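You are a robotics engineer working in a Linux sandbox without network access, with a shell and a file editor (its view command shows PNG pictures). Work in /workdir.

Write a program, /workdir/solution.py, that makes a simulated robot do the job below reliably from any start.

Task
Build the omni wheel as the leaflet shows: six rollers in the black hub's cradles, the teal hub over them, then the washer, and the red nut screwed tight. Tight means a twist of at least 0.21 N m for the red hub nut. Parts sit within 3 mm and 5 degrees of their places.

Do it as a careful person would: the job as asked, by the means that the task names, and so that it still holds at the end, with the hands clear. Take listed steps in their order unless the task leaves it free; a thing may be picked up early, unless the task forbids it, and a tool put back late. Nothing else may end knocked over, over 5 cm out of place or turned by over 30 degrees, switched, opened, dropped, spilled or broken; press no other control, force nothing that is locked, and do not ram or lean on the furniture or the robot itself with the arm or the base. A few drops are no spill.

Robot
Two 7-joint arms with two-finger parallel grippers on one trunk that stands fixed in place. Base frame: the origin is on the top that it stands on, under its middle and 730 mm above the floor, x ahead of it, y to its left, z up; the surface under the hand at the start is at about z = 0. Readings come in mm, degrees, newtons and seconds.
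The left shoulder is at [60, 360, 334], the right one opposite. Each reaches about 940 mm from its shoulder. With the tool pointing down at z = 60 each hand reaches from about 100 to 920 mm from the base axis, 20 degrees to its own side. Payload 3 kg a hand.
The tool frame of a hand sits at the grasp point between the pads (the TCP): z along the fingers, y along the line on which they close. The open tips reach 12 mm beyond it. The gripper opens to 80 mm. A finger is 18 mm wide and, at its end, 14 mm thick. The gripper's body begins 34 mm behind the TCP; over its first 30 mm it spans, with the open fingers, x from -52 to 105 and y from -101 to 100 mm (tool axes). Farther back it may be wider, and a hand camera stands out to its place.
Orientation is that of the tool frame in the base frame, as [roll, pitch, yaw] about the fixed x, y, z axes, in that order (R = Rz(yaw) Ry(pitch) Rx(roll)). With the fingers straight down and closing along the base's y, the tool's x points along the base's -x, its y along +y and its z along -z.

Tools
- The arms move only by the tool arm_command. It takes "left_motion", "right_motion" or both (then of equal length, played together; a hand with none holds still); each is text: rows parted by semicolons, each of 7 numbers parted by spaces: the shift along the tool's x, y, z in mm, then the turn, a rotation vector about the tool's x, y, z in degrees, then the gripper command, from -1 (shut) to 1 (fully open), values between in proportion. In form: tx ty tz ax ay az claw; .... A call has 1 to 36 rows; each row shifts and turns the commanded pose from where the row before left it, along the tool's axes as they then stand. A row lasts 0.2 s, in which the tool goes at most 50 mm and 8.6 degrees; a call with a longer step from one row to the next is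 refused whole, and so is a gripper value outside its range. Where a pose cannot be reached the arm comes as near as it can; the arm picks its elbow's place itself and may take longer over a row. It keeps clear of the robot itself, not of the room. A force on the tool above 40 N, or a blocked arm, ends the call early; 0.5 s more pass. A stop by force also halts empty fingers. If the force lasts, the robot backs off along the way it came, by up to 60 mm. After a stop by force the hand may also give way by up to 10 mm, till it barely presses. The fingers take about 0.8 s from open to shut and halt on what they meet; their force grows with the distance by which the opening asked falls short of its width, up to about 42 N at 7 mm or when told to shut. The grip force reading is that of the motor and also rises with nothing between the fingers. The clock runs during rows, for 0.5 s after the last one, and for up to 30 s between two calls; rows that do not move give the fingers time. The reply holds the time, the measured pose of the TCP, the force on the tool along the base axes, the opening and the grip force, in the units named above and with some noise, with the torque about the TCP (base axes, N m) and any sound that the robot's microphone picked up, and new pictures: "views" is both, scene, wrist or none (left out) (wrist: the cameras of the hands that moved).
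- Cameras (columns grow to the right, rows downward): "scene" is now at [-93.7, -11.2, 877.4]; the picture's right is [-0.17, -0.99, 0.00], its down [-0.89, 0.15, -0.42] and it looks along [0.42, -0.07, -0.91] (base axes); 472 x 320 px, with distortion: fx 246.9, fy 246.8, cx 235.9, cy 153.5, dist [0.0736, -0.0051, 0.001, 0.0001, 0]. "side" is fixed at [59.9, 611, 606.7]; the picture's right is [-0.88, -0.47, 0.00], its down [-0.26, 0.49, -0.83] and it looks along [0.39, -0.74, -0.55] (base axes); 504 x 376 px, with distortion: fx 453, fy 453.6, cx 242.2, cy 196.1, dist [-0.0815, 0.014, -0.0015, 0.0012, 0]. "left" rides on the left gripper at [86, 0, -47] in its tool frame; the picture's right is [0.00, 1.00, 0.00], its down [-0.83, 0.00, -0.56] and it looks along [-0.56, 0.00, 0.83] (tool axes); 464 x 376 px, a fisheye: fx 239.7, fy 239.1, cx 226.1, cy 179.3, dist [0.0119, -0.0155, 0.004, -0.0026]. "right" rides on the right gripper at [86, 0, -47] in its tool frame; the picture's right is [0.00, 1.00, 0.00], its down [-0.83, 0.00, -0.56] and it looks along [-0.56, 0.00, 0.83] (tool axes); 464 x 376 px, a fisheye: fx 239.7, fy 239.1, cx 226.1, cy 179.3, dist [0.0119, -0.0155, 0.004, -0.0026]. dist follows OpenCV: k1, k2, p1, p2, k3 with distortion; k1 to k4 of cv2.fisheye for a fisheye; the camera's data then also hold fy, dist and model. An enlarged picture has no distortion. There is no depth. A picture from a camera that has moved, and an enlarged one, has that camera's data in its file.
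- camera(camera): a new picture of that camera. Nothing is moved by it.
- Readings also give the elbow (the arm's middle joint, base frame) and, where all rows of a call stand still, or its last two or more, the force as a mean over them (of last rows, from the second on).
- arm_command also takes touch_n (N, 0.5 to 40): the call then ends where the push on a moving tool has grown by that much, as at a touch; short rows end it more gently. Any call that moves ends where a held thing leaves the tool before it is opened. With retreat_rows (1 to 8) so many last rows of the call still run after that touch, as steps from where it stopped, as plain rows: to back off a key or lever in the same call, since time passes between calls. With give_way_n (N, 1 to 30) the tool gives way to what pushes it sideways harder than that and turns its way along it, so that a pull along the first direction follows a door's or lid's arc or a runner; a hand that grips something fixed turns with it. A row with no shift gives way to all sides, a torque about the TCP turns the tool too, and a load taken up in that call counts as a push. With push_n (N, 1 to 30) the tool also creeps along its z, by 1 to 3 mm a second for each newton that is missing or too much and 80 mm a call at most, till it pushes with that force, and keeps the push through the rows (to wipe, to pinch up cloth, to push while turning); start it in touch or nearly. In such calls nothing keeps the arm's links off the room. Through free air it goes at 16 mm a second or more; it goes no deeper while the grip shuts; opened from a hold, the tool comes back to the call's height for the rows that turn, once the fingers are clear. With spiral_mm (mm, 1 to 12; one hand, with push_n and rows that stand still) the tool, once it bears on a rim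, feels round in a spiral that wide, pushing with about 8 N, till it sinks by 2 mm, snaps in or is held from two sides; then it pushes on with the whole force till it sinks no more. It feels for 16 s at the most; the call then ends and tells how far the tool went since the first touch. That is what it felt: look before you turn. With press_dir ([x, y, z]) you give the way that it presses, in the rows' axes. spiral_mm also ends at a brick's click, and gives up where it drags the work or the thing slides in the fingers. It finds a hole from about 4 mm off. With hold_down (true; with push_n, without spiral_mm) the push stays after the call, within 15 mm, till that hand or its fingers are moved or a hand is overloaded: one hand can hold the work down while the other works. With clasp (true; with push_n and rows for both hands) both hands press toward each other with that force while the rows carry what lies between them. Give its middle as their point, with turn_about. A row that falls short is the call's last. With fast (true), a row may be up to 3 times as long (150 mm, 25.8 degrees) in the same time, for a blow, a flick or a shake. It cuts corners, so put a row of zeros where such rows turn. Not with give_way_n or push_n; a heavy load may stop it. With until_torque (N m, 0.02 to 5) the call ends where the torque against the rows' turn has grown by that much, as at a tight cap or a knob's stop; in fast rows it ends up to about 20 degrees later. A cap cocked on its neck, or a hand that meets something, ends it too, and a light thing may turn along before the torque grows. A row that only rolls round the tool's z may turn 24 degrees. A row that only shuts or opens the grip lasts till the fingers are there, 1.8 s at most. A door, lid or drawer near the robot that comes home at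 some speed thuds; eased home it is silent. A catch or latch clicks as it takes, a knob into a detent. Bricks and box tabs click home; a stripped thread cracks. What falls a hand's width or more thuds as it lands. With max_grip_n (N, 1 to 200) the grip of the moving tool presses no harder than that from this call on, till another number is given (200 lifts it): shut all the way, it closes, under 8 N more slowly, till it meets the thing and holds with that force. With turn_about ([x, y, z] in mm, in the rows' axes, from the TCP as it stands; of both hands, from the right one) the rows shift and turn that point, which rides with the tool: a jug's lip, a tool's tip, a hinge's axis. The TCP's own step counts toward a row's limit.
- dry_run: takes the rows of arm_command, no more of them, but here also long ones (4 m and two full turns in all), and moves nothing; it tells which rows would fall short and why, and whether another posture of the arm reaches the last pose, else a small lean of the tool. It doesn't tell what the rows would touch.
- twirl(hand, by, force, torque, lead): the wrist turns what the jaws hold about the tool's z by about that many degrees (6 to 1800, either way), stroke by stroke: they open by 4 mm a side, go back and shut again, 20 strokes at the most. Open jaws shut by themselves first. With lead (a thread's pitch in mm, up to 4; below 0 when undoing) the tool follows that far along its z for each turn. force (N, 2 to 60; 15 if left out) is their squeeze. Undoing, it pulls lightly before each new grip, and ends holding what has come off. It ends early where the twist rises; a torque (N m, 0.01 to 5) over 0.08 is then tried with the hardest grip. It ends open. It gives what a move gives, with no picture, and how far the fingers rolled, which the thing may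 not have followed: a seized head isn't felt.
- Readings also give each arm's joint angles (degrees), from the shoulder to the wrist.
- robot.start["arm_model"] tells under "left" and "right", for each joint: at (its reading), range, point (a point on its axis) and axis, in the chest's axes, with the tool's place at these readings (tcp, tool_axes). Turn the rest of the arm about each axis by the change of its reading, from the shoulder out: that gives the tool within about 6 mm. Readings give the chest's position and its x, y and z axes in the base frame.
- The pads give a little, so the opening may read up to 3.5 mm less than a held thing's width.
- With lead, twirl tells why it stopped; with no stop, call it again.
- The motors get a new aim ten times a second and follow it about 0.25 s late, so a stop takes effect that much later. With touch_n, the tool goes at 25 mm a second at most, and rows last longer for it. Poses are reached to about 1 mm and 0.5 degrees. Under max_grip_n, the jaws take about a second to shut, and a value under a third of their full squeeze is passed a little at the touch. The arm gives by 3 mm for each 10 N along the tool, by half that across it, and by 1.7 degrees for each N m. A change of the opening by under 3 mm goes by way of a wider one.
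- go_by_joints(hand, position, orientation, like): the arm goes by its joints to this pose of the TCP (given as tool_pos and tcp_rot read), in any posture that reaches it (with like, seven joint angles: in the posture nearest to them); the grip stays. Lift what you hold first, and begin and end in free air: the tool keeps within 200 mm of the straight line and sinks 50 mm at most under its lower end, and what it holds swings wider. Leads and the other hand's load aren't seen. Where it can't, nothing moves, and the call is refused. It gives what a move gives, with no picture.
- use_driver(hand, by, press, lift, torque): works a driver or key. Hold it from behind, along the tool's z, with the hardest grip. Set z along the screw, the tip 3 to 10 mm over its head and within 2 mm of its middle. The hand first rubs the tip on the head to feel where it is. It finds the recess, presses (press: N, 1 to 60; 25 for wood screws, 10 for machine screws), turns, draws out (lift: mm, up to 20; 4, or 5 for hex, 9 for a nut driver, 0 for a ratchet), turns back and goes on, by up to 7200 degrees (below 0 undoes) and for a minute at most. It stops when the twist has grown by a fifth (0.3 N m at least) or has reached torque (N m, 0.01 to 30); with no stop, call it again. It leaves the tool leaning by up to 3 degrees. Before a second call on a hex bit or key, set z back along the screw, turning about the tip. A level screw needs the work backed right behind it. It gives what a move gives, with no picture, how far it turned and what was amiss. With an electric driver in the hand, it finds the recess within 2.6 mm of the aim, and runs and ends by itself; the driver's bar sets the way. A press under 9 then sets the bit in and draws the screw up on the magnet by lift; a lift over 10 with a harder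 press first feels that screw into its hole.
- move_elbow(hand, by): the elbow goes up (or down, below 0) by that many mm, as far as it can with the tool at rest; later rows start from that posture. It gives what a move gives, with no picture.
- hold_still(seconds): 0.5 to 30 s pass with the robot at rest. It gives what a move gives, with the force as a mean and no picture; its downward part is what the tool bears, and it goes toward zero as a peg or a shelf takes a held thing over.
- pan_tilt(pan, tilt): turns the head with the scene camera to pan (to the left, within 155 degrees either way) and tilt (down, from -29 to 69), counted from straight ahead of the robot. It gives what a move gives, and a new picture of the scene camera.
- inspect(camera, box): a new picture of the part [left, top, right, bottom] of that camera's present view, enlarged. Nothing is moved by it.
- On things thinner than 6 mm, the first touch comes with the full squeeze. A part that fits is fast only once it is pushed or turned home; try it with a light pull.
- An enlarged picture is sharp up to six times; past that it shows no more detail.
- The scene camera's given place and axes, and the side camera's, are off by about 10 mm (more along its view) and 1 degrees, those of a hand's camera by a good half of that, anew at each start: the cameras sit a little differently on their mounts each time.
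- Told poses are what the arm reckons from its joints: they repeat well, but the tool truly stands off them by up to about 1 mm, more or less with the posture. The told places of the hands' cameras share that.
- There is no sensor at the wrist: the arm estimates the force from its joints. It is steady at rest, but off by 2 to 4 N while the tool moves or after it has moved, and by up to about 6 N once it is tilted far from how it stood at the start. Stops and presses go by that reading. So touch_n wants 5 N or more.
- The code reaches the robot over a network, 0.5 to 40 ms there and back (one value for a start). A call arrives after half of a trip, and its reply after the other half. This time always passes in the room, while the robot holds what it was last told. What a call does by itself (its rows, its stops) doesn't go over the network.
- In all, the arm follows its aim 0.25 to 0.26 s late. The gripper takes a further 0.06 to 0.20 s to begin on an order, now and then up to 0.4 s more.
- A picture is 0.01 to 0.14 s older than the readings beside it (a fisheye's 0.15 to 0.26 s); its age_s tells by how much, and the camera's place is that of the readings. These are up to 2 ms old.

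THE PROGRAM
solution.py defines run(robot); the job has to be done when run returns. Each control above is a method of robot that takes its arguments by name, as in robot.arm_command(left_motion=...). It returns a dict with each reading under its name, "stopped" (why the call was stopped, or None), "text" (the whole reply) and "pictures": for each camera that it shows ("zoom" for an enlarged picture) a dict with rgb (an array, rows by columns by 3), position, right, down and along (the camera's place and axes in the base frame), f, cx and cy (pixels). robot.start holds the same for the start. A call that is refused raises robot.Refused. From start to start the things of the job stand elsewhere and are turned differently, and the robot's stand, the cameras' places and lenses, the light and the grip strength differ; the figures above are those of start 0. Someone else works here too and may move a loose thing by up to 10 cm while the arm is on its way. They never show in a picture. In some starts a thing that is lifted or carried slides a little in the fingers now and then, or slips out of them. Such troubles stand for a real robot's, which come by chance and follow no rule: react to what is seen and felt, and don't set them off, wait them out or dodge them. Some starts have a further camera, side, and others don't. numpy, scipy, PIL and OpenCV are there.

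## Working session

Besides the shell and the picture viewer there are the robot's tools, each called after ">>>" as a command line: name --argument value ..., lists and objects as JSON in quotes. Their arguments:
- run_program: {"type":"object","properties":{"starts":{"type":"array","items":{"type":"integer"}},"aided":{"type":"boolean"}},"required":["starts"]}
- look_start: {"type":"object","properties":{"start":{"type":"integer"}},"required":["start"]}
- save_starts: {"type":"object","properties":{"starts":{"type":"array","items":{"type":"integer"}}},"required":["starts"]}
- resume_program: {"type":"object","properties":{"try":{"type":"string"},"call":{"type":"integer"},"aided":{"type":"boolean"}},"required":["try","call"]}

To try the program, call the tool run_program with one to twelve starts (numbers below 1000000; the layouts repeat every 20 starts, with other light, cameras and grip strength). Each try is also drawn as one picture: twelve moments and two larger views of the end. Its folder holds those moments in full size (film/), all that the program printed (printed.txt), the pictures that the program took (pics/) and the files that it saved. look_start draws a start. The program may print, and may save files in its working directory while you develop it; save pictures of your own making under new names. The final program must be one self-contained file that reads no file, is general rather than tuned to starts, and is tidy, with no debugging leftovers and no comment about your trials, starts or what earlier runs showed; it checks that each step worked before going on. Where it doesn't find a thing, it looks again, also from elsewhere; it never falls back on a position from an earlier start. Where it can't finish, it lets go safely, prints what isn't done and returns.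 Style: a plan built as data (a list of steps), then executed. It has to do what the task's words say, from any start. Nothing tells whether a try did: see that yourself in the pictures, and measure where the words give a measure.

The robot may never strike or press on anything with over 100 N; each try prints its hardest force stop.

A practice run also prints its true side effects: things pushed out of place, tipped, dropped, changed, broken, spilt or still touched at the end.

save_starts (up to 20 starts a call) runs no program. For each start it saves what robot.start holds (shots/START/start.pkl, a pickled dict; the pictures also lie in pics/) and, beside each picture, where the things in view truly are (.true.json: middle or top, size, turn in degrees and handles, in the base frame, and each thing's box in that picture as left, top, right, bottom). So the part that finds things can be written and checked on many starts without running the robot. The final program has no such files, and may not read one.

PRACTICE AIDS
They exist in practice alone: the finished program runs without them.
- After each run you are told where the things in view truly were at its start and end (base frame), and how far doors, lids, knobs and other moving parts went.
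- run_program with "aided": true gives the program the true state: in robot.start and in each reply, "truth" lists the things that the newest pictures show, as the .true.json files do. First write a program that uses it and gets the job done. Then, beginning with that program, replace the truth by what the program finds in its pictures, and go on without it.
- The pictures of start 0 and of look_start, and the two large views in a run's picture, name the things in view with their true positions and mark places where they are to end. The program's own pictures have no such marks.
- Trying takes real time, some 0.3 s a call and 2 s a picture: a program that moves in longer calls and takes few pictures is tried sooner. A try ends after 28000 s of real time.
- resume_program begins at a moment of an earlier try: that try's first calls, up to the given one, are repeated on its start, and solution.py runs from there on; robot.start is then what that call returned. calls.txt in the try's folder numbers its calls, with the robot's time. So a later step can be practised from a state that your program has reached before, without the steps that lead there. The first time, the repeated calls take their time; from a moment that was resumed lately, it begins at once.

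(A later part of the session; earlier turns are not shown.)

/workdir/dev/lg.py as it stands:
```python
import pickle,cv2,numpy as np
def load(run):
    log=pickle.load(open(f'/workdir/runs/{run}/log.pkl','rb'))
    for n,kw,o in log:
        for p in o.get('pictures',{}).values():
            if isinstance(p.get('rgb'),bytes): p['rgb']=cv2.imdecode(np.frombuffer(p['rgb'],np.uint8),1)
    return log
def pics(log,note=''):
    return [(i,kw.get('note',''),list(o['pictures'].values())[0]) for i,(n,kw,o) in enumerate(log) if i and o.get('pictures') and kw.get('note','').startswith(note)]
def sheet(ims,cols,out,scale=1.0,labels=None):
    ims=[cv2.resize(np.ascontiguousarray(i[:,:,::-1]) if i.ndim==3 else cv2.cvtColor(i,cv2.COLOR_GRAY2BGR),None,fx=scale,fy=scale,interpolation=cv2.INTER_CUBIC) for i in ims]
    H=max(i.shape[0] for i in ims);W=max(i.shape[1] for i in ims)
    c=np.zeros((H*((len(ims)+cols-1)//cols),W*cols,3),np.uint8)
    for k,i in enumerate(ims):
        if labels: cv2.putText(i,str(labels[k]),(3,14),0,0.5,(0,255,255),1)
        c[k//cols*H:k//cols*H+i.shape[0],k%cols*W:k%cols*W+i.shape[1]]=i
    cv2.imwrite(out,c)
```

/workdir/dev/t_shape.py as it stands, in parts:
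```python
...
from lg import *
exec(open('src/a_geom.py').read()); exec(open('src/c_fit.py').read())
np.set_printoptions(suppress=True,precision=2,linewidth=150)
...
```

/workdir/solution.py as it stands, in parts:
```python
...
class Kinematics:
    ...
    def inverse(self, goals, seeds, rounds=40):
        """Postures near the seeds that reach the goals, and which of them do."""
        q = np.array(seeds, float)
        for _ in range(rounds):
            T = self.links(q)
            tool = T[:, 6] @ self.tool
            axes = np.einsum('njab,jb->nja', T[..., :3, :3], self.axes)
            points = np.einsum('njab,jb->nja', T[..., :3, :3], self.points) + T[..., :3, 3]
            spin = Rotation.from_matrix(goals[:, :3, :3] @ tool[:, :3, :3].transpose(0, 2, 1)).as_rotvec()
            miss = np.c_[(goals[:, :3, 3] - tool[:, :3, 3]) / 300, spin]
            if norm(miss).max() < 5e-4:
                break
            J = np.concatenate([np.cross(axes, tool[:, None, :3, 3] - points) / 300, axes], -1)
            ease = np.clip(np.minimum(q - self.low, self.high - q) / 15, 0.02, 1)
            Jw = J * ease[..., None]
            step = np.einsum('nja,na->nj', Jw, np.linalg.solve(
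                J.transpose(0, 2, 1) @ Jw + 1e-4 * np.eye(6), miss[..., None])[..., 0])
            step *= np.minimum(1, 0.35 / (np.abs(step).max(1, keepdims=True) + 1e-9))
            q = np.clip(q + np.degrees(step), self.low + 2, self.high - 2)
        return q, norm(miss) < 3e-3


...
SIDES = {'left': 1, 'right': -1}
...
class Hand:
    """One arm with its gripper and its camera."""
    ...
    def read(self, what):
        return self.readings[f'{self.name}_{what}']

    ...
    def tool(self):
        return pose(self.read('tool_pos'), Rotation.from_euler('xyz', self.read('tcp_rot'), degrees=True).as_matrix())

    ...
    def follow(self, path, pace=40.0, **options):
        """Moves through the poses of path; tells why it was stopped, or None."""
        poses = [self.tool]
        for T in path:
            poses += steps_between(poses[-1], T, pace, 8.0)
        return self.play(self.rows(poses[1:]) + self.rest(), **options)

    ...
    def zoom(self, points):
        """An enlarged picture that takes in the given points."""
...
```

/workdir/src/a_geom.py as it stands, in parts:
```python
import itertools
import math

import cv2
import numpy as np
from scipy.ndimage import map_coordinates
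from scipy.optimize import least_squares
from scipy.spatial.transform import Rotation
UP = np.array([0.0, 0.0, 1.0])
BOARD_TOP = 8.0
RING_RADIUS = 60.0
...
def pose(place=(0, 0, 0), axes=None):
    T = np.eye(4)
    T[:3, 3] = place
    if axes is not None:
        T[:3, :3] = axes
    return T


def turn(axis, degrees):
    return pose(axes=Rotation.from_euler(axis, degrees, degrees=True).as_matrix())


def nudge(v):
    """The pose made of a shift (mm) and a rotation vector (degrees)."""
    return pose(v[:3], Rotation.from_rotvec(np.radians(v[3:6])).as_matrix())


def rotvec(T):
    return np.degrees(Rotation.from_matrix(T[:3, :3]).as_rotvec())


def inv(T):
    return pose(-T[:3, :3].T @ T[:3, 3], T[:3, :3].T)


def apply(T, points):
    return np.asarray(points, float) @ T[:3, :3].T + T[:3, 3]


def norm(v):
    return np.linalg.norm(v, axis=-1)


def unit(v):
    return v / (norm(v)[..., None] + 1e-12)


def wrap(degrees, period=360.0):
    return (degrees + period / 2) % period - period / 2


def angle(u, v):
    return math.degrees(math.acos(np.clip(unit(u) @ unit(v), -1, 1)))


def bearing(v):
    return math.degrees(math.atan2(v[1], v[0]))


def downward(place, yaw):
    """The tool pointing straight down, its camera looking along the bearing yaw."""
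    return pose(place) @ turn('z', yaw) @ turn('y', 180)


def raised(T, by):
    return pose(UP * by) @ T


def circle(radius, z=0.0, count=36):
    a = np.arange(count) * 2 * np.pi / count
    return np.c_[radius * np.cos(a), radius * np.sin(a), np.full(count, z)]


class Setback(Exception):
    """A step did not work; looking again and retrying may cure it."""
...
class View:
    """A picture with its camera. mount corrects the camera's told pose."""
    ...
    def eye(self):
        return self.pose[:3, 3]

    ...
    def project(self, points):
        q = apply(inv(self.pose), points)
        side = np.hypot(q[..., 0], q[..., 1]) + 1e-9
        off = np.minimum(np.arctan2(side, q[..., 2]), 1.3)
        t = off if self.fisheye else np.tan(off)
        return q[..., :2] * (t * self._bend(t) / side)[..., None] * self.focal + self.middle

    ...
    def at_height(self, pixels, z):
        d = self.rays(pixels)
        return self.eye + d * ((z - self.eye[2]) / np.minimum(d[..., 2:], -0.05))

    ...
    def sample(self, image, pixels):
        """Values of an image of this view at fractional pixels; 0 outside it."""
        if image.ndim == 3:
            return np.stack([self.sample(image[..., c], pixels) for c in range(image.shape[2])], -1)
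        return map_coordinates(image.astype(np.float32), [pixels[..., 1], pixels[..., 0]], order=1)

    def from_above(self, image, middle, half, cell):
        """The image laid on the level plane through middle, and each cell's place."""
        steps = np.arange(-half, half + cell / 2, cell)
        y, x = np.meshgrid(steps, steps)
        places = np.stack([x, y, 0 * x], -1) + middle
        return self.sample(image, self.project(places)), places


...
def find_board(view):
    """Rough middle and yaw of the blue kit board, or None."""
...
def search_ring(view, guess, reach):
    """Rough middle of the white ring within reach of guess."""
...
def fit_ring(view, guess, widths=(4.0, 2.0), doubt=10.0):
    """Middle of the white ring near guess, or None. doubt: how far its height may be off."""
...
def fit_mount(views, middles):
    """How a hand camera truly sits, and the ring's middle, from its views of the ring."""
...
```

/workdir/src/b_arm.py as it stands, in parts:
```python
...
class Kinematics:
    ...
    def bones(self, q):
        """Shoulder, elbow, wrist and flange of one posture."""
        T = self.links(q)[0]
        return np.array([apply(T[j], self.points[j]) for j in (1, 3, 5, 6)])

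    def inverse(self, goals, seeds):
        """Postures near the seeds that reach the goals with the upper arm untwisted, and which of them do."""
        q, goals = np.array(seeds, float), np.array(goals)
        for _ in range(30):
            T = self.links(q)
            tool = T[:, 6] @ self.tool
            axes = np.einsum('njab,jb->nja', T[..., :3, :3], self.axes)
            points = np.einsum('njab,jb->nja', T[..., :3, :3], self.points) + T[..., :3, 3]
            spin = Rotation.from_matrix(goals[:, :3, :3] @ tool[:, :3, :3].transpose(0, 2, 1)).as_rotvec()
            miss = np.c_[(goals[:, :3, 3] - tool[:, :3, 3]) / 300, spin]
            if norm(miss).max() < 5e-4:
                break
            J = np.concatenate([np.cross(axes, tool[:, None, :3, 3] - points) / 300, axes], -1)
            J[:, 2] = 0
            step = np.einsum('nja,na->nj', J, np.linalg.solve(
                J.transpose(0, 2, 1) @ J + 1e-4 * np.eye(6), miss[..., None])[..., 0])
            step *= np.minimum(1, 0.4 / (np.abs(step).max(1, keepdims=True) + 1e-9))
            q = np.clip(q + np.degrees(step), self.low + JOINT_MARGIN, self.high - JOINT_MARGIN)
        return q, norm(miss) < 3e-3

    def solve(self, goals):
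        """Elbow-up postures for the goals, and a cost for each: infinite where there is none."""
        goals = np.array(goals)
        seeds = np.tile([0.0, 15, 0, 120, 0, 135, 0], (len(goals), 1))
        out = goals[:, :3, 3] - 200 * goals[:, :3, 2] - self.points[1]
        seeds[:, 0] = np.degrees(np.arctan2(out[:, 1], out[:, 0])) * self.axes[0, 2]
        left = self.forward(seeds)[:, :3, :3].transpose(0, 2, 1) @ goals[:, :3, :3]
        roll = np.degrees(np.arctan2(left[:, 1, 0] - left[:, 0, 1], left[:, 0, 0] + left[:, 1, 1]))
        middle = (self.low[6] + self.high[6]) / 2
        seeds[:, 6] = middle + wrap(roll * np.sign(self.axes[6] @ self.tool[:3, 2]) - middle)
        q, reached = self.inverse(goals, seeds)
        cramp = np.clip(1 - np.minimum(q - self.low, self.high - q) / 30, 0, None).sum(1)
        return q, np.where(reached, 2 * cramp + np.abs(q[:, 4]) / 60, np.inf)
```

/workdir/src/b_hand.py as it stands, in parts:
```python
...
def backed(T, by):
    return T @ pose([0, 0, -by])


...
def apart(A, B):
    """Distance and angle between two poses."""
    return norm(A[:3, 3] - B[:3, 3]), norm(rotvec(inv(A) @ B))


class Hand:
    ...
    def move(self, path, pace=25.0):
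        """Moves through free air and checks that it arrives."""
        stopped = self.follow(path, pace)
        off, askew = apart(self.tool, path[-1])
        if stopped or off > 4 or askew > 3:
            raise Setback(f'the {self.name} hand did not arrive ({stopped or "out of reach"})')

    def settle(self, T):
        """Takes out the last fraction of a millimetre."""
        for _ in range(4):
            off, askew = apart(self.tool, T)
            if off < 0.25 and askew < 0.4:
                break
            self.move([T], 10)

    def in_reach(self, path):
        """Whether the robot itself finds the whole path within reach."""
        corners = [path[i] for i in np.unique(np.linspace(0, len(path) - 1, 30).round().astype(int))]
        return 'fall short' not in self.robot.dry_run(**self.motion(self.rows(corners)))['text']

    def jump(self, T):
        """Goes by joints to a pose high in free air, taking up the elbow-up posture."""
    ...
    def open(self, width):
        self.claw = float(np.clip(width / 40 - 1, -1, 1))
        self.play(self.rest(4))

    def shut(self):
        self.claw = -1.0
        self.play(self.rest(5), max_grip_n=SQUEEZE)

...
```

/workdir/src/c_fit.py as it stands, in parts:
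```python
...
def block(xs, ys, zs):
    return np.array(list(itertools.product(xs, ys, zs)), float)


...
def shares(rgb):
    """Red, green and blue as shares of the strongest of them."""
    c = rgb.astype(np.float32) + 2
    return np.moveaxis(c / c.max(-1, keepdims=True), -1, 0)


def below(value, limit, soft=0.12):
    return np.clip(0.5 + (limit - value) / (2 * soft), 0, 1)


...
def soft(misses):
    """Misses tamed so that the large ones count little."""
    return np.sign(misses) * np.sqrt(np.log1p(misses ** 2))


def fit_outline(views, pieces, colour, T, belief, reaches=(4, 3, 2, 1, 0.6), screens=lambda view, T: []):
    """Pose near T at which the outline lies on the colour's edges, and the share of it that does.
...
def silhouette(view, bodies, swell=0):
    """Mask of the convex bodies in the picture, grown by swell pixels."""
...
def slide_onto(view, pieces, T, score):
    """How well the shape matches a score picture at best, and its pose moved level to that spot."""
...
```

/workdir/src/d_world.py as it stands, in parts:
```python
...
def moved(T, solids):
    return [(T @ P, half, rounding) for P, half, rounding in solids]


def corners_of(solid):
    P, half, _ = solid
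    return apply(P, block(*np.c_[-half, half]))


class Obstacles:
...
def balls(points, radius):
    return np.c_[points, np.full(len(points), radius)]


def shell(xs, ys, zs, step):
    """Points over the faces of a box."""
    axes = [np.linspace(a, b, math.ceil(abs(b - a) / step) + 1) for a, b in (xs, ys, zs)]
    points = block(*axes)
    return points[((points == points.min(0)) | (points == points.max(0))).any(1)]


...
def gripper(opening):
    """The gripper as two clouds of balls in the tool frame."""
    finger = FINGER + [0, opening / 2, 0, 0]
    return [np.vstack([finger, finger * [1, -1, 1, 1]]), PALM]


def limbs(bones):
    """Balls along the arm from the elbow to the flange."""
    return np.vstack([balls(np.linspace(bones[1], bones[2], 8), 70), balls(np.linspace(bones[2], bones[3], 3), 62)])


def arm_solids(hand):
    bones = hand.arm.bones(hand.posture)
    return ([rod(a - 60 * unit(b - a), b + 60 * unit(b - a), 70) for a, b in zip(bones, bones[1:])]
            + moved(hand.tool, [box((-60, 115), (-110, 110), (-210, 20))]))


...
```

```bash
cd /workdir; python3 - <<'E'
s=open('src/b_arm.py').read()
s=s.replace("            J[:, 2] = 0\n","")
s=s.replace("that reach the goals with the upper arm untwisted, and","that reach the goals, and")
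s=s.replace("[0.0, 15, 0, 120, 0, 135, 0]","[0.0, 20, 0, 125, 0, 35, 0]")
s=s.replace("2 * cramp + np.abs(q[:, 4]) / 60","2 * cramp + np.abs(q[:, [2, 4]]).sum(1) / 60")
s+='''
    def track(self, q, path):
        """The postures along a path from the posture q, or None if it leaves the arm's reach."""
        postures = []
        for T in path:
            (q,), (reached,) = self.inverse([T], [q])
            if not reached:
                return None
            postures.append(q)
        return postures
'''
open('src/b_arm.py','w').write(s)
s=open('src/a_geom.py').read()
s=s.replace("import math\n","import math\nfrom collections import namedtuple\n").replace("import least_squares","import least_squares, minimize")
open('src/a_geom.py','w').write(s)
E
cat > src/e_see.py <<'E'


# ---------------------------------------------------------------- finding things

def blue(rgb):
    r, g, b = shares(rgb)
    return below(r - b, -0.03, 0.1)


def find_bulky(view, hub):
    """Solids for large dark things, such as a tote, that stand behind the board."""
    level, places = view.from_above(view.rgb.max(-1), apply(hub, [200, 0, 45]), 620, 5.0)
    near = apply(inv(hub), places)
    behind = (near[..., 0] > 105) & (near[..., 0] < 390) & (level > 0)
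    mask = (behind & (level < 0.55 * np.median(level[behind]))).astype(np.uint8)
    mask = cv2.morphologyEx(mask, cv2.MORPH_OPEN, np.ones((4, 4), np.uint8))
    count, labels, stats, _ = cv2.connectedComponentsWithStats(mask)
    solids = []
    for label in 1 + np.flatnonzero(stats[1:, 4] * 25 > 12000):
        low, high = np.percentile(near[labels == label], (0.5, 99.5), axis=0)
        solids.append(box((low[0] - 5, high[0] + 5), (low[1] - 10, high[1] + 10), (0, 95)))
    return moved(hub, solids)


def find_leaflet(view, hub):
    """Pose of the leaflet behind the board, found by the outlines of its coloured figures, or None."""
    r, g, b = shares(view.rgb)
    vivid = np.clip(np.abs(r - g - np.median(r - g)) / 0.25, 0, 1)

    def marks(grow):
        return apply(LEAFLET_FACE, np.vstack([circle(1, count=16) * [a + grow, b + grow, 0] + [x, y, 0]
                                              for x, y, a, b in LEAFLET_FIGURES]))

    def placed(x):
        return hub @ pose([x[0], x[1], 0]) @ turn('z', x[2])

    def contrast(image, points):
        values = view.sample(image, view.project(points))
        return values[..., :80].mean(-1) - values[..., 80:].mean(-1)

    coarse, fine = np.vstack([marks(-7), marks(9)]), np.vstack([marks(-3), marks(3)])
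    blurred = cv2.GaussianBlur(vivid, (0, 0), 2 * view.focal[0] / view.eye[2])
    shifts = block(range(100, 281, 5), range(-140, 141, 5), [0])
    best = (-1, None)
    for yaw in range(-20, 21, 2):
        scores = contrast(blurred, apply(hub, apply(turn('z', yaw), coarse) + shifts[:, None]))
        best = max(best, (scores.max(), [*shifts[scores.argmax(), :2], yaw]))
    x = np.array(best[1])
    found = minimize(lambda v: -contrast(vivid, apply(placed(v), fine)), x, method='Nelder-Mead',
                     options={'initial_simplex': x + np.vstack([np.zeros(3), np.diag([3, 3, 1])]), 'xatol': 0.1})
    return placed(found.x) if -found.fun > 0.25 else None


def board_yaw(view, hub):
    """The board's yaw, from its edges, or None."""
    def level(T):
        return np.r_[T[2, 3] / 0.5, T[:2, 2] / 0.003]

    T, share = fit_outline([view], [corners_of(BOARD)], blue, hub, level, (14, 10, 6, 4, 3))
    return bearing(T[:3, 0]) if share > 0.5 else None


def levelled(kind, T):
    """The same part, with its own z as nearly upward as its symmetry allows."""
    if kind.axis == 2:
        return T
    side = np.cross(UP, T[:3, 0])
    if norm(side) < 0.1:
        return T
    return pose(T[:3, 3], np.column_stack([T[:3, 0], unit(side), np.cross(T[:3, 0], unit(side))]))


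def misfit(kind, T, seat):
    """How far a part is from a seat: distance and angle, heeding its symmetry."""
    slant = angle(T[:3, kind.axis], seat[:3, kind.axis])
    if kind is ROLLER:
        slant = min(slant, 180 - slant)
    if kind is TEAL_HUB:
        slant = max(slant, abs(wrap(bearing(T[:3, 0]) - bearing(seat[:3, 0]), 60)))
    return norm(T[:3, 3] - seat[:3, 3]), slant


def fit_part(views, kind, T, belief, screens=(), reaches=(4, 3, 2, 1, 0.6)):
    def hiding(view, at):
        return [*screens, *(apply(at, pin) for pin in kind.pins)]

    return fit_outline(views, kind.pieces, kind.colour, T, belief, reaches, hiding)


def near_to(expected, shift, swing):
    """The belief that a part is about where it is expected."""
    return lambda T: np.r_[(T[:3, 3] - expected[:3, 3]) / shift, rotvec(inv(expected) @ T) / swing]


def ball_about(middle, radius):
    return middle + np.vstack([circle(radius, z, 12) for z in (-radius / 3, radius / 3)])


class Bench:
    """What has been seen on the table."""

    def __init__(self, hub):
        self.hub = hub
        self.leaflet = None
        self.bulky = []
        self.parts = []

    def seats(self, kind):
        return [self.hub @ seat for seat in kind.seats]

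    def sits_in(self, part, seat):
        off, askew = misfit(part.kind, part.pose, seat)
        return off < 2.2 and askew < 5

    def seated(self, part):
        return any(self.sits_in(part, seat) for seat in self.seats(part.kind))

    def loose(self, kind):
        return [part for part in self.parts if part.kind is kind and not self.seated(part)]

    def free_seats(self, kind):
        return [seat for seat in self.seats(kind)
                if not any(part.kind is kind and self.sits_in(part, seat) for part in self.parts)]

    def forget(self, part):
        self.parts = [other for other in self.parts if other is not part]

    def furniture(self):
        return moved(self.hub, WORKSPACE) + self.bulky + (moved(self.leaflet, LEAFLET) if self.leaflet is not None else [])

    def solids(self, without=None):
        return (self.furniture() + moved(self.hub, [BOARD] + BOARD_PEGS + CRADLES + SPINDLE + SPOKES)
                + [solid for part in self.parts if part is not without for solid in moved(part.pose, part.kind.solids)])

    def ground(self, points):
        """Height of the table or the board under the points."""
        over = np.abs(apply(inv(self.hub @ BOARD[0]), points)[..., :2]) - BOARD[1][:2]
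        return BOARD_TOP * np.clip(0.5 - over.max(-1) / 3, 0, 1)

    def gap(self, kind, T):
        points = apply(T, np.vstack([kind.points, *kind.pins]))
        return (points[:, 2] - self.ground(points)).min()

    def resting(self, kind, T):
        return raised(T, -self.gap(kind, T))

    def lies(self, kind):
        """The belief that a part rests on the ground, likely level."""
        return lambda T: np.r_[3 * soft(self.gap(kind, T) / 1.5), (T[2, 0] if kind is ROLLER else T[:2, 2]) / 0.3]

    def search(self, view, kind, around, score, screens):
        """The pose of the part that best explains a score picture, or None."""
        spot = view.at_height(view.project(around), 15)
        matches = [slide_onto(view, kind.pieces, pose(spot) @ attitude, score) for attitude in kind.attitudes]
        fits = []
        for match, T in sorted(matches, key=lambda m: -m[0])[:3]:
            if match > 0.45:
                for _ in range(2):
                    T = pose(view.at_height(view.project(T[:3, 3]), self.resting(kind, T)[2, 3]), T[:3, :3])
                fits.append(fit_part([view], kind, T, self.lies(kind), screens))
        T, share = max(fits, key=lambda fit: fit[1], default=(None, 0))
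        return levelled(kind, T) if share > 0.5 else None

    def shadows(self, view, kind, swell):
        """Mask of the known parts of a kind and of the furniture that bears colours like theirs."""
        bodies = [body for part in self.parts if part.kind is kind for body in kind.bodies(part.pose)]
        page = apply(self.leaflet @ LEAFLET_FACE, shell((-205, 205), (12, 297), (0, 0), 20))
        return (silhouette(view, bodies, swell)
                | silhouette(view, [page] + [corners_of(solid) for solid in self.bulky]))

    def still_there(self, view, part, screens):
        others = [body for other in self.parts if other.pose[2, 3] > part.pose[2, 3] + 3
                  for body in other.kind.bodies(other.pose)]
        shape = silhouette(view, part.kind.bodies(part.pose)) & ~silhouette(view, others + screens)
        return shape.sum() < 10 or part.kind.colour(view.rgb[shape]).mean() > 0.55

    def update(self, hand):
        """Checks the known parts against a wide picture, and looks closer at what is new in it."""
        wide, fingers = hand.view(), hand.fingers()
        self.parts = [part for part in self.parts if part.kind is WASHER or self.still_there(wide, part, fingers)]
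        for kind in (TEAL_HUB, NUT, ROLLER):
            mask = (kind.colour(wide.rgb) > 0.5) & ~self.shadows(wide, kind, 2)
            _, _, stats, middles = cv2.connectedComponentsWithStats(mask.astype(np.uint8))
            for pixels, middle in sorted(zip(stats[1:, 4], middles[1:]), key=lambda blob: -blob[0]):
                spot = wide.at_height(middle, 15)
                area = pixels * (norm(spot - wide.eye) / wide.focal[0]) ** 2
                x, y, _ = apply(inv(self.hub), spot)
                wanted = len(kind.seats) - sum(part.kind is kind for part in self.parts)
                if wanted > 0 and 0.2 < area / kind.radius ** 2 < 9 and -330 < x < 390 and abs(y) < 540:
                    view = hand.zoom(ball_about(spot, kind.radius + 35))
                    for _ in range(wanted):
                        T = self.search(view, kind, spot, kind.colour(view.rgb) * ~self.shadows(view, kind, 1), fingers)
                        if T is None:
                            break
                        self.parts.append(Part(kind, T))
E
cat > src/f_plan.py <<'E'


# ---------------------------------------------------------------- planning

STAND_OFF = 40.0
Grasp = namedtuple('Grasp', 'cost tool grip opening')
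Drop = namedtuple('Drop', 'cost tool place')


def leans(tools):
    return np.degrees(np.arccos(np.clip(-tools[:, 2, 2], -1, 1)))


def glide(A, B, middle, long_way):
    """Poses from A to B: round the point middle, or straight if that is None; turning either way round."""
    spin = (B @ inv(A))[:3, :3]
    yaw = math.degrees(math.atan2(spin[1, 0] - spin[0, 1], spin[0, 0] + spin[1, 1]))
    lean = rotvec(inv(turn('z', yaw) @ A) @ B)
    yaw -= long_way * math.copysign(360, yaw)
    a, b = A[:3, 3], B[:3, 3]
    count = math.ceil(max(norm(b - a) / 20, (abs(yaw) + norm(lean)) / 7.5, 1))
    poses = []
    for s in np.arange(1, count + 1) / count:
        place = a + s * (b - a)
        if middle is not None:
            u, v = (a - middle)[:2], (b - middle)[:2]
            place[:2] = middle[:2] + unit((place - middle)[:2]) * (norm(u) + s * (norm(v) - norm(u)))
        poses.append(pose(place, (turn('z', yaw * s) @ A @ nudge([0, 0, 0, *(lean * s)]))[:3, :3]))
    return poses


class Planner:
    """Finds grasps, ways to set down, and routes for one hand, clear of everything but the given part."""

    def __init__(self, bench, hand, other, without=None):
        self.bench, self.hand = bench, hand
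        beside = arm_solids(other) if other else []
        self.things = Obstacles(bench.solids(without) + TRUNK + beside)
        self.large = Obstacles(bench.furniture() + TRUNK[:3] + beside)

    def clearance(self, tools, clouds):
        least = 20.0
        for T in tools:
            for cloud in clouds:
                least = min(least, self.things.clearance(cloud, T))
                if least < 0:
                    return least
        return least

    def arm_clear(self, q):
        return self.large.clearance(limbs(self.hand.arm.bones(q))) > 0

    def best_first(self, costs, tools, above, judge):
        """Yields (cost, index, extra) for the usable tools, cheapest first.

        above gives the pose that a tool comes from; judge gives its clearance and the extra."""
        order = [i for i in np.argsort(costs, kind='stable') if np.isfinite(costs[i])]
        found = []
        for first in range(0, len(order), 24):
            batch = order[first:first + 24]
            postures, strain = self.hand.arm.solve([T for i in batch for T in (tools[i], above(tools[i]))])
            for i, q, worst in zip(batch, postures[::2], strain.reshape(-1, 2).max(1)):
                if np.isfinite(worst):
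                    gap, extra = judge(i)
                    if gap > 0.3 and self.arm_clear(q):
                        found.append((costs[i] + worst + 0.7 * max(0, 3 - gap), i, extra))
            found.sort(key=lambda entry: entry[0])
            while found and found[0][0] <= costs[batch[-1]] + 0.5:
                yield found.pop(0)
        yield from found

    def grasps(self, part, choices, near=None):
        """Yields the ways to pick up a part by the given grips, best first; near favours a tool pose."""
        kind = part.kind
        tools = np.concatenate([part.pose @ kind.turns @ inv(grip.hold) for grip in choices])
        which = np.repeat(np.arange(len(choices)), len(kind.turns))
        lean = leans(tools)
        costs = np.where(lean < 58, np.array([grip.cost for grip in choices])[which] + lean / 12, np.inf)
        if near is not None:
            swing = Rotation.from_matrix((inv(near) @ tools)[:, :3, :3]).magnitude()
            costs += np.degrees(swing) / 20

        def judge(i):
            options = []
            for slack in (10, 5):
                opening = choices[which[i]].width + slack
                gap = self.clearance([backed(tools[i], by) for by in (0, 10, 22, STAND_OFF)], gripper(opening))
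                options.append((gap - (slack < 10) * min(gap - 0.4, 1) * (gap > 0.4), opening))
                if gap > 2:
                    break
            return max(options)

        for cost, i, opening in self.best_first(costs, tools, lambda T: backed(T, STAND_OFF), judge):
            yield Grasp(cost, tools[i], choices[which[i]], opening)

    def drops(self, kind, hold, width, places, near=None):
        """Yields the ways to set a held part down at one of the places, best first."""
        tools = np.concatenate([place @ kind.turns @ inv(hold) for place in places])
        lean = leans(tools)
        costs = np.where(lean < 52, lean / 15, np.inf)
        if near is not None:
            costs += np.degrees(Rotation.from_matrix((inv(near) @ tools)[:, :3, :3]).magnitude()) / 150

        def judge(i):
            way = [tools[i], backed(tools[i], 15), backed(tools[i], STAND_OFF), raised(tools[i], 15), raised(tools[i], 35)]
            return self.clearance(way, gripper(width + 5)), None

        for cost, i, _ in self.best_first(costs, tools, lambda T: raised(T, 35), judge):
            yield Drop(cost, tools[i], tools[i] @ hold)

    def spare_places(self, kind):
        """Roomy places on the board where a part can lie flat."""
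        spots = [self.bench.resting(kind, self.bench.hub @ pose([x, y, 0]))
                 for x in range(-85, 71, 15) for y in range(-200, 121, 15)]
        reach = balls(circle(kind.radius, 0, 24), 0)
        room = [min(self.things.clearance(np.vstack([reach, reach * [0.5, 0.5, 0, 0]]), pose([*T[:2, 3], z]))
                    for z in (BOARD_TOP + 4.5, BOARD_TOP + 14)) if self.bench.ground(apply(T, reach[:, :3])).min() > 7 else -1
                for T in spots]
        best = [spots[i] for i in np.argsort(room)[::-1][:6] if room[i] > 2]
        return [T @ turn('z', yaw) for T in best for yaw in (range(0, 180, 30) if kind is ROLLER else [0])]

    def route(self, goal, load=None):
        """A clear path from where the hand is to goal, or None; load is a cloud of balls that it carries."""
        hand, here = self.hand, self.hand.tool
        clouds = gripper(hand.opening) + ([] if load is None else [load])
        needed = min(4.0, self.clearance([here, goal], clouds) - 0.5)
        over_hub = apply(self.bench.hub, [0, 0, 0])
        for height, middle, long_way in itertools.product((None, 85, 120, 180, 250, 330), (hand.arm.points[1], None, 'hub'), (0, 1)):
            if height is None:
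                stops = [here, goal]
            else:
                stops = [here, *(raised(T, height - T[2, 3]) for T in (here, goal)), goal]
            if isinstance(middle, str):
                if height is None:
                    continue
                stops[2:2] = [pose(over_hub + UP * height, T[:3, :3]) for T in (here, goal)]
                middle = None
            path = [T for A, B in zip(stops, stops[1:])
                    for T in glide(A, B, middle, long_way and apart(A, B)[1] > 30)]
            if (long_way and apart(here, goal)[1] <= 30) or self.clearance(path, clouds) < needed:
                continue
            postures = hand.arm.track(hand.posture, path)
            if postures and all(self.arm_clear(q) for q in postures[::3]) and hand.in_reach(path):
                return path
        return None
E
cat > src/g_job.py <<'E'


# ---------------------------------------------------------------- the job

LEAD = 1.25
TORQUE = 0.3


class Job:
    def __init__(self, robot):
        self.robot = robot
        readings = dict(robot.start)
        self.hands = [Hand(robot, name, readings) for name in SIDES]
        self.hand = None
        self.bench = None

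    # ---- moving about

    def planner(self, hand=None, without=None):
        hand = hand or self.hand
        other = next(h for h in self.hands if h is not hand)
        return Planner(self.bench, hand, other if other is not self.hand else None, without)

    def park(self, hand):
        if hand.tool[2, 3] < 340:
            if hand is self.hand:
                self.travel(self.lookout(hand))
            else:
                hand.move([raised(hand.tool, 380 - hand.tool[2, 3])])
        hand.jump(downward([400, 360 * hand.side, 520], -90 * hand.side))
        if hand is self.hand:
            self.hand = None

    def lookout(self, hand):
        return downward(self.bench.hub[:3, 3] + [75, 30 * hand.side, 350], 0) @ turn('y', 26)

    def travel(self, goal, load=None, without=None):
        path = self.planner(without=without).route(goal, load)
        if path is None:
            raise Setback('no clear way')
        self.hand.move(path, 40)

    def call_out(self, hand):
        """Brings a hand to the lookout over the board; the other one keeps out of the way."""
        if self.hand not in (None, hand):
            self.park(self.hand)
        self.hand = hand
        if hand.tool[2, 3] < 340:
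            self.travel(self.lookout(hand))
        hand.jump(self.lookout(hand))
        if not hand.calibrated:
            self.calibrate()
            self.call_out(hand)

    # ---- looking

    def find_kit(self):
        for hand in sorted(self.hands, key=lambda h: -h.tool[2, 3]):
            self.park(hand)
        for pan, tilt in ((0, 64), (30, 60), (-30, 60)):
            view = View(self.robot.pan_tilt(pan=pan, tilt=tilt)['pictures']['scene'])
            board = find_board(view)
            if board is not None:
                self.bench = Bench(board @ pose([8, 0, 0]))
                self.bench.bulky = find_bulky(view, self.bench.hub)
                return
        raise Setback('the kit board is not in sight')

    def ring_view(self, reach):
        """A picture of the white ring round the black hub, and the ring's middle."""
        guess = apply(self.bench.hub, [0, 0, BOARD_TOP])
        view = self.hand.zoom(guess + circle(RING_RADIUS + reach))
        middle = fit_ring(view, search_ring(view, guess, reach))
        if middle is None:
            raise Setback('the ring round the hub is not in sight')
        return view, middle

    def calibrate(self):
        """Learns how the hand's camera sits, and from that the poses of the hub and the leaflet."""
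        hand, bench = self.hand, self.bench
        hand.open(80)
        wide = hand.view()
        bench.hub[:2, 3] = self.ring_view(70)[1][:2]
        if bench.leaflet is None:
            bench.leaflet = find_leaflet(wide, bench.hub)
        out = (bench.hub[:3, 3] - hand.arm.points[1]) * [1, 1, 0]
        spot = bench.hub[:3, 3] + unit(out) * max(0, 385 - norm(out))
        sightings = []
        for roll, height in ((-80, 160), (-10, 100), (45, 170), (110, 95), (180, 130)):
            self.travel(downward(spot + UP * height, bearing(out) - roll * hand.side))
            sightings.append(self.ring_view(25))
        hand.mount, middle, slack = fit_mount(*zip(*sightings))
        bench.hub[:2, 3] = middle[:2]
        wide.pose = wide.told @ hand.mount
        yaw, leaflet = board_yaw(wide, bench.hub), find_leaflet(wide, bench.hub)
        print(hand.name, 'mount', hand.mount[:3, 3], rotvec(hand.mount), 'hub', middle, slack, 'yaw', yaw)  # DEV
        if slack > 1.5 or yaw is None or leaflet is None:
            raise Setback('the pictures of the board do not agree')
        print('leaflet', apply(leaflet, [96.5, 0, 0]), bearing(leaflet[:3, 0]), 'bulky', [(P[:3, 3], h) for P, h, _ in bench.bulky])  # DEV
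        bench.hub, bench.leaflet = pose(bench.hub[:3, 3]) @ turn('z', yaw), leaflet
        hand.calibrated = True

    def survey(self, hand=None):
        self.call_out(hand or self.hand or self.hands[0])
        self.bench.update(self.hand)
        show(self.bench)  # DEV

    def look_again(self, part):
        """The part as the hand's camera sees it from close by."""
        hand, bench, kind = self.hand, self.bench, part.kind
        self.robot.note = 'close ' + kind.name  # DEV
        view = hand.zoom(ball_about(part.pose[:3, 3], kind.radius + 12))
        belief = near_to(part.pose, 2, 10) if kind is WASHER else bench.lies(kind)
        T, share = fit_part([view], kind, part.pose, belief, hand.fingers())
        compare('close', kind, T, share)  # DEV
        bench.forget(part)
        if share < 0.6:
            raise Setback(f'the {kind.name} is not where it was')
        bench.parts.append(Part(kind, levelled(kind, T)))
        return bench.parts[-1]

    def look_in_hand(self, kind, hold, width):
        """Where the part truly sits in the tool's frame."""
        hand = self.hand
        if not width - 6 < hand.opening < width + 4:
            raise Setback(f'the {kind.name} is not in the fingers')
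        expected = hand.tool @ hold
        self.robot.note = 'held ' + kind.name  # DEV
        view = hand.zoom(ball_about(expected[:3, 3], kind.radius + 8))
        T, share = fit_part([view], kind, expected, near_to(expected, 3, 8), hand.fingers())
        compare('held', kind, T, share, hand)  # DEV
        if share < 0.6:
            raise Setback(f'the {kind.name} is not seen in the fingers')
        return inv(hand.tool) @ T

    # ---- handling

    def choose(self, kind, places):
        """The best hand, part and grasp for bringing a part of this kind to one of the places, or None."""
        options = []
        for hand in sorted(self.hands, key=lambda h: h is not self.hand):
            for part in self.bench.loose(kind):
                planner, drop_costs = self.planner(hand, part), {}
                for grasp in itertools.islice(planner.grasps(part, kind.grips), 40):
                    key = id(grasp.grip)
                    if key not in drop_costs:
                        drop = next(planner.drops(kind, grasp.grip.hold, grasp.grip.width, places(planner)), None)
                        drop_costs[key] = drop and drop.cost
                    if drop_costs[key] is not None:
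                        options.append((grasp.cost + drop_costs[key] + 1.5 * (hand is not self.hand), hand, part, grasp))
                        break
                if options and options[-1][0] < 3:
                    return options[-1][1:]
        return min(options, key=lambda option: option[0])[1:] if options else None

    def pick(self, part, grasp):
        """Takes the part up; tells where it sits in the tool's frame."""
        hand = self.hand
        hand.open(grasp.opening)
        for _ in range(3):
            self.travel(backed(grasp.tool, STAND_OFF))
            part = self.look_again(part)
            grasp = next(self.planner(without=part).grasps(part, [grasp.grip], hand.tool), None)
            if grasp is None:
                raise Setback(f'the {part.kind.name} cannot be taken this way')
            if abs(grasp.opening - hand.opening) > 2:
                hand.open(grasp.opening)
            off, askew = apart(backed(grasp.tool, STAND_OFF), hand.tool)
            if off < 15 and askew < 15:
                break
        else:
            raise Setback(f'the {part.kind.name} keeps moving')
        hand.move([backed(grasp.tool, STAND_OFF), backed(grasp.tool, 22)], 10)
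        hand.settle(backed(grasp.tool, 22))
        stopped = hand.follow([grasp.tool], 4, touch_n=8)
        self.bench.forget(part)
        if apart(hand.tool, grasp.tool)[0] > 2.5:
            raise Setback(f'the fingers met something on the way to the {part.kind.name} ({stopped})')
        hold = inv(hand.tool) @ part.pose
        hand.shut()
        print('   gripped', round(hand.opening, 1), hand.read('grasp_force'), 'posture', hand.posture)  # DEV
        hand.move([backed(hand.tool, STAND_OFF)], 10)
        return self.look_in_hand(part.kind, hold, grasp.grip.width)

    def carry(self, kind, hold, width, places, lift):
        """Brings the held part over one of the places; tells the place."""
        planner = self.planner()
        load = balls(apply(hold, kind.balls[:, :3]), 1.0)
        for drop in itertools.islice(planner.drops(kind, hold, width, places, self.hand.tool), 6):
            path = planner.route(raised(drop.tool, lift), load)
            if path:
                self.hand.move(path, 40)
                return drop.place
        return None

    def let_go(self, width):
        self.hand.open(width + 5)
        self.hand.move([backed(self.hand.tool, STAND_OFF)], 8)

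    def line_up(self, kind, hold, width, place, lift):
        """Brings the held part exactly over its place on the hub; tells the tool's pose with the part in that place."""
        hand, bench = self.hand, self.bench
        on_hub = inv(bench.hub) @ place
        guess = apply(bench.hub, [0, 0, BOARD_TOP])
        self.robot.note = 'ring'  # DEV
        middle = fit_ring(hand.zoom(guess + circle(RING_RADIUS + 6)), guess, doubt=0.3)
        if middle is None:
            raise Setback('the ring round the hub is not where it was')
        print('   ring', middle - guess)  # DEV
        bench.hub[:2, 3] = middle[:2]
        hold = self.look_in_hand(kind, hold, width)
        goal = raised(bench.hub @ on_hub, middle[2] - BOARD_TOP) @ inv(hold)
        hand.move([raised(goal, lift)], 5)
        hand.settle(raised(goal, lift))
        return goal, hold

    def check_seated(self, kind, place):
        self.robot.note = 'seated ' + kind.name  # DEV
        view = self.hand.zoom(ball_about(place[:3, 3], kind.radius + 8))
        T, share = fit_part([view], kind, place, near_to(place, 2, 10), self.hand.fingers())
        compare('seated', kind, T, share)  # DEV
        print('   misfit', misfit(kind, T, place), (inv(self.bench.hub) @ T)[:3, 3], norm((inv(self.bench.hub) @ T)[:2, 3]))  # DEV
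        self.bench.parts.append(Part(kind, place))

    def fit_in(self, kind):
        bench = self.bench
        self.survey()
        if kind is WASHER and not bench.loose(kind):
            bench.parts.append(Part(WASHER, bench.hub @ WASHER_POST))
        choice = self.choose(kind, lambda planner: bench.free_seats(kind))
        if choice is None:
            raise Setback('no way')
        hand, part, grasp = choice
        print('plan', hand.name, kind.name, part.pose[:3, 3], 'cost', round(grasp.cost, 1), 'lean', leans(grasp.tool[None]), 'grip', round(grasp.grip.cost, 1), grasp.opening)  # DEV
        if hand is not self.hand:
            self.call_out(hand)
        width = grasp.grip.width
        hold = self.pick(part, grasp)
        lift = 35 if kind is TEAL_HUB else 25
        place = self.carry(kind, hold, width, bench.free_seats(kind), lift + 5)
        if place is None:
            raise Setback('no way to the seat')
        on_hub = inv(bench.hub) @ place
        goal, hold = self.line_up(kind, hold, width, place, lift - 10 * (kind is ROLLER))
        stopped = hand.follow([raised(goal, -1)], 2, touch_n=7)
        print('   lowered', hand.tool[:3, 3] - goal[:3, 3], hand.read('ft_force'), stopped, 'lean', leans(goal[None]), hand.posture)  # DEV
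        if kind is NUT:
            reply = hand.order('twirl', hand=hand.name, by=1800, force=15, torque=TORQUE, lead=LEAD)
            reply = hand.order('twirl', hand=hand.name, by=1800, force=15, torque=TORQUE, lead=LEAD)
        self.let_go(width)
        self.check_seated(kind, bench.hub @ on_hub)


def run(robot):
    job = Job(robot)
    job.find_kit()
    for kind in [ROLLER] * 6 + [TEAL_HUB, WASHER, NUT]:
        job.fit_in(kind)
    job.survey()
E
cat >> dev/harness.py <<'E'
np.set_printoptions(suppress=True, precision=2, linewidth=170)
_NAMES = {'roller': 'orange roller', 'teal hub': 'teal upper hub', 'washer': 'steel hub washer', 'nut': 'red hub nut'}
def _true(kind, T):
    c = [t for t in (TAP.truth or []) if t['name'] == _NAMES[kind.name]]
    if not c: return 'no truth'
    t = min(c, key=lambda t: norm(np.array(t['centre']) - T[:3, 3]))
    return 'err %s true yaw %s tilt %s z %s' % (np.round(T[:3, 3] - t['centre'], 1), t['yaw'], t['tilt'], t['foot_top_z'])
def _desc(kind, T):
    tilt = 90 - angle(T[:3, 0], UP) if kind is ROLLER else angle(T[:3, 2], UP)
    return '%s %s yaw %.1f tilt %.1f' % (kind.name, np.round(T[:3, 3], 1), bearing(T[:3, 0]), tilt)
def compare(tag, kind, T, share, hand=None):
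    extra = ''
    if hand is not None:
        G = inv(hand.tool) @ T; extra = ' in hand %s axis %s' % (G[:3, 3], np.degrees(G[:3, kind.axis]).round(1))
    print('   [%d] %s %s share %.2f | %s%s' % (len(TAP.log) - 1, tag, _desc(kind, T), share, _true(kind, T), extra))
_shown = set()
def show(bench):
    for p in bench.parts:
        k = p.pose.tobytes()
        if k not in _shown and not bench.seated(p):
            _shown.add(k); print('   seen', _desc(p.kind, p.pose), '|', _true(p.kind, p.pose))
    print('[%d] survey t=%.0f cpu=%.0f: %d parts, %d seated' % (len(TAP.log) - 1, TAP.log[-1][2]['clock'], _time.process_time(), len(bench.parts), sum(bench.seated(p) for p in bench.parts)))
E
cat > build.sh <<'E'
#!/bin/bash
cd /workdir
if [ "$1" = final ]; then cat src/[a-z]_*.py | grep -v '# DEV$' > solution.py; else cat src/[a-z]_*.py dev/harness.py > solution.py; fi
python3 -m py_compile solution.py && wc -l solution.py
E
chmod +x build.sh; ./build.sh
cat > dev/t_find.py <<'E'
import sys,time; sys.path.insert(0,'dev'); sys.path.insert(0,'.')
from lg import *
from solution import *
MO=pickle.load(open('dev/mounts.pkl','rb'))
for run,hub in (('007_start7',[328,30,0]),('007_start17',[328,80,0]),('007_start13',[228,-70,0])):
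    log=load(run); H=pose(hub)
    head=View(pics(log,'head')[0][2]); B=find_board(head)@pose([8,0,0]); print(B[:3,3],[((inv(B)@P)[:3,3],h) for P,h,_ in find_bulky(head,B)])
    for arm in ('left','right'):
        if (run,arm) not in MO: continue
        v=View(pics(log,'survey0 '+arm)[0][2],MO[run,arm]); t=time.time()
        L=find_leaflet(v,H); print(run,arm,None if L is None else (apply(L,[96.5,0,0]),bearing(L[:3,0])),time.time()-t, board_yaw(v,H@turn('z',1.3)), time.time()-t)
E
python3 dev/t_find.py
```

```text
1438 solution.py
[330.  42.   0.] [(array([ 265. , -417.5,   47.5]), array([130. , 192.5,  47.5]))]
007_start7 left (array([585.58,  17.38,   0.  ]), -6.6668346502054066) 0.9326720237731934 -0.006384907711545463 1.0745429992675781
007_start7 right (array([586.39,  18.59,   0.  ]), -7.247536438538079) 1.0459349155426025 -0.048876448011884684 1.191253423690796
[354.  92.   0.] [(array([ 260. , -407.5,   47.5]), array([135. , 182.5,  47.5]))]
007_start17 left (array([602.14,  61.04,   0.  ]), 1.515625) 0.9123566150665283 -0.2898847279972941 1.0572783946990967
007_start17 right (array([601.07,  60.89,   0.  ]), 0.9791334199805627) 0.8875157833099365 0.028158872882441954 1.0369856357574463
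[220. -78.   0.] [(array([ 272.5, -435. ,   47.5]), array([122.5, 195. ,  47.5]))]
007_start13 left (array([465.92, -86.03,   0.  ]), 0.628536610470175) 1.2640459537506104 0.11225027555409119 1.5095467567443848
```

>>> run_program --starts '[19]' --aided true

```text
start 19: the program ran to its end; ended at 50 s after 38 calls; force stops 0; side effects: none; picture: runs/010_start19/film.png
truly, at the start (base frame, mm): orange roller middle [459.0, 30.0, 10.0], turned 108.0 degrees; orange roller middle [203.0, 221.0, 10.0], turned -51.0 degrees; orange roller middle [240.0, 305.0, 18.0], turned -139.0 degrees; orange roller middle [200.0, -34.0, 10.0], turned 25.0 degrees; orange roller middle [469.0, 320.0, 10.0], turned -156.0 degrees; orange roller middle [403.0, 239.0, 18.0], turned -157.0 degrees; teal upper hub middle [238.0, -136.0, 16.0], turned 161.0 degrees; steel hub washer middle [368.0, -165.0, 19.0], turned -90.0 degrees; red hub nut middle [411.0, -62.0, 15.0], turned -116.0 degrees; leaflet middle [587.0, 64.0, 133.0], turned -89.0 degrees; orange club t-shirt middle [586.0, -350.0, 39.0], its own corners (two of the hem, then the upper outer ends) [[667.0, -354.0, 6.0], [591.0, -372.0, 5.0], [570.0, -251.0, 5.0], [647.0, -423.0, 7.0]], the middle of its top edge [494.0, -297.0, 6.0], 17% lying open; gray shirt tote middle [595.0, -340.0, 43.0], turned 90.0 degrees; black lower hub middle [328.0, 80.0, 31.0], turned -90.0 degrees; omni wheel kit board middle [320.0, 80.0, 12.0], turned -90.0 degrees
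truly, at the end (base frame, mm): orange roller middle [459.0, 30.0, 10.0], turned 108.0 degrees; orange roller middle [203.0, 221.0, 10.0], turned -51.0 degrees; orange roller middle [240.0, 305.0, 18.0], turned -139.0 degrees; orange roller middle [200.0, -34.0, 10.0], turned 25.0 degrees; orange roller middle [469.0, 320.0, 10.0], turned -156.0 degrees; orange roller middle [403.0, 239.0, 18.0], turned -157.0 degrees; teal upper hub middle [238.0, -136.0, 16.0], turned 161.0 degrees; steel hub washer middle [368.0, -165.0, 19.0], turned -90.0 degrees; red hub nut middle [411.0, -62.0, 15.0], turned -116.0 degrees; leaflet middle [587.0, 64.0, 133.0], turned -89.0 degrees; black lower hub middle [328.0, 80.0, 31.0], turned -90.0 degrees; omni wheel kit board middle [320.0, 80.0, 12.0], turned -90.0 degrees
left mount [-0.64 -2.34  0.87] [ 0.24 -0.42 -0.23] hub [328.57  79.7    8.  ] 0.2330822512295309 yaw -0.46737353363068157
leaflet [589.59  62.03   0.  ] 0.7901008860298235 bulky [(array([ 583. , -343. ,   47.5]), array([130. , 190. ,  47.5]))]
   seen teal hub [ 235.5 -136.7   16.1] yaw 10.9 tilt 0.6 | err [-2.5 -0.7  0.1] true yaw 161.0 tilt 0 z [8.0, 23.0]
   seen nut [409.4 -64.   17.6] yaw 84.7 tilt 26.8 | err [-1.6 -2.   2.6] true yaw -116.0 tilt 0 z [8.0, 21.0]
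   seen roller [404.2 237.2  18. ] yaw 21.7 tilt 5.1 | err [ 1.2 -1.8 -0. ] true yaw -157.0 tilt 4 z [7.0, 29.0]
   seen roller [469.7 316.6   9.9] yaw 21.8 tilt 7.2 | err [ 0.7 -3.4 -0.1] true yaw -156.0 tilt 4 z [-1.0, 21.0]
   seen roller [457.7  27.9  10. ] yaw 108.0 tilt -3.7 | err [-1.3 -2.1  0. ] true yaw 108.0 tilt 4 z [-1.0, 21.0]
   seen roller [203.3 221.2  10.1] yaw 128.4 tilt 4.4 | err [0.3 0.2 0.1] true yaw -51.0 tilt 90 z [-1.0, 21.0]
   seen roller [241.7 304.8  17.9] yaw 39.6 tilt -2.9 | err [ 1.7 -0.2 -0.1] true yaw -139.0 tilt 4 z [7.0, 29.0]
   seen roller [200.2 -31.8  15.7] yaw 17.0 tilt -43.8 | err [0.2 2.2 5.7] true yaw 25.0 tilt 4 z [-1.0, 21.0]
Traceback (most recent call last):
  File "solution.py", line 1408, in run
    _run(t)
    ~~~~^^^
  File "solution.py", line 1381, in run
    job.fit_in(kind)
    ~~~~~~~~~~^^^^^^
  File "solution.py", line 1350, in fit_in
    self.survey()
    ~~~~~~~~~~~^^
  File "solution.py", line 1229, in survey
    show(self.bench)  # DEV
    ~~~~^^^^^^^^^^^^
  File "solution.py", line 1438, in show
    print('[%d] survey t=%.0f cpu=%.0f: %d parts, %d seated' % (len(TAP.log) - 1, TAP.log[-1][2]['clock'], _time.process_time(), len(bench.parts), sum(bench.seated(p) for p in bench.parts)))
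                                                                                  ~~~~~~~~~~~~~~^^^^^^^^^
KeyError: 'clock'
```

```bash
cd /workdir; sed -i "s/TAP.log\[-1\]\[2\]\['clock'\]/[o['clock'] for _, _, o in TAP.log if 'clock' in o][-1]/" dev/harness.py; python3 - <<'E'
import sys; sys.path.insert(0,'dev')
from lg import *
log=load('010_start19'); P=pics(log)
sheet([p['rgb'] for i,n,p in P],5,'pics/m1.png',0.8,[f'{i} {n}' for i,n,p in P])
E
cat runs/010_start19/calls.txt | cut -c1-150
```

```text
1 1.9 s arm_command
2 4.8 s go_by_joints
3 5.7 s arm_command
4 7.6 s arm_command
5 11.2 s go_by_joints
6 12.1 s arm_command
7 13.2 s pan_tilt
8 16.7 s go_by_joints
9 17.6 s arm_command
10 19.0 s arm_command
11 19.0 s camera
12 19.1 s inspect
13 20.1 s dry_run
14 23.2 s arm_command
15 23.3 s inspect
16 23.4 s dry_run
17 26.3 s arm_command
18 26.3 s inspect
19 26.4 s dry_run
20 29.0 s arm_command
21 29.0 s inspect
22 29.1 s dry_run
23 31.9 s arm_command
24 31.9 s inspect
25 32.0 s dry_run
26 34.9 s arm_command
27 35.0 s inspect
28 36.4 s dry_run
29 44.1 s arm_command
30 45.7 s go_by_joints
31 46.6 s arm_command
32 46.7 s camera
33 46.7 s inspect
34 47.3 s inspect
35 47.7 s inspect
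36 48.4 s inspect
37 48.8 s inspect
38 49.6 s inspect
```

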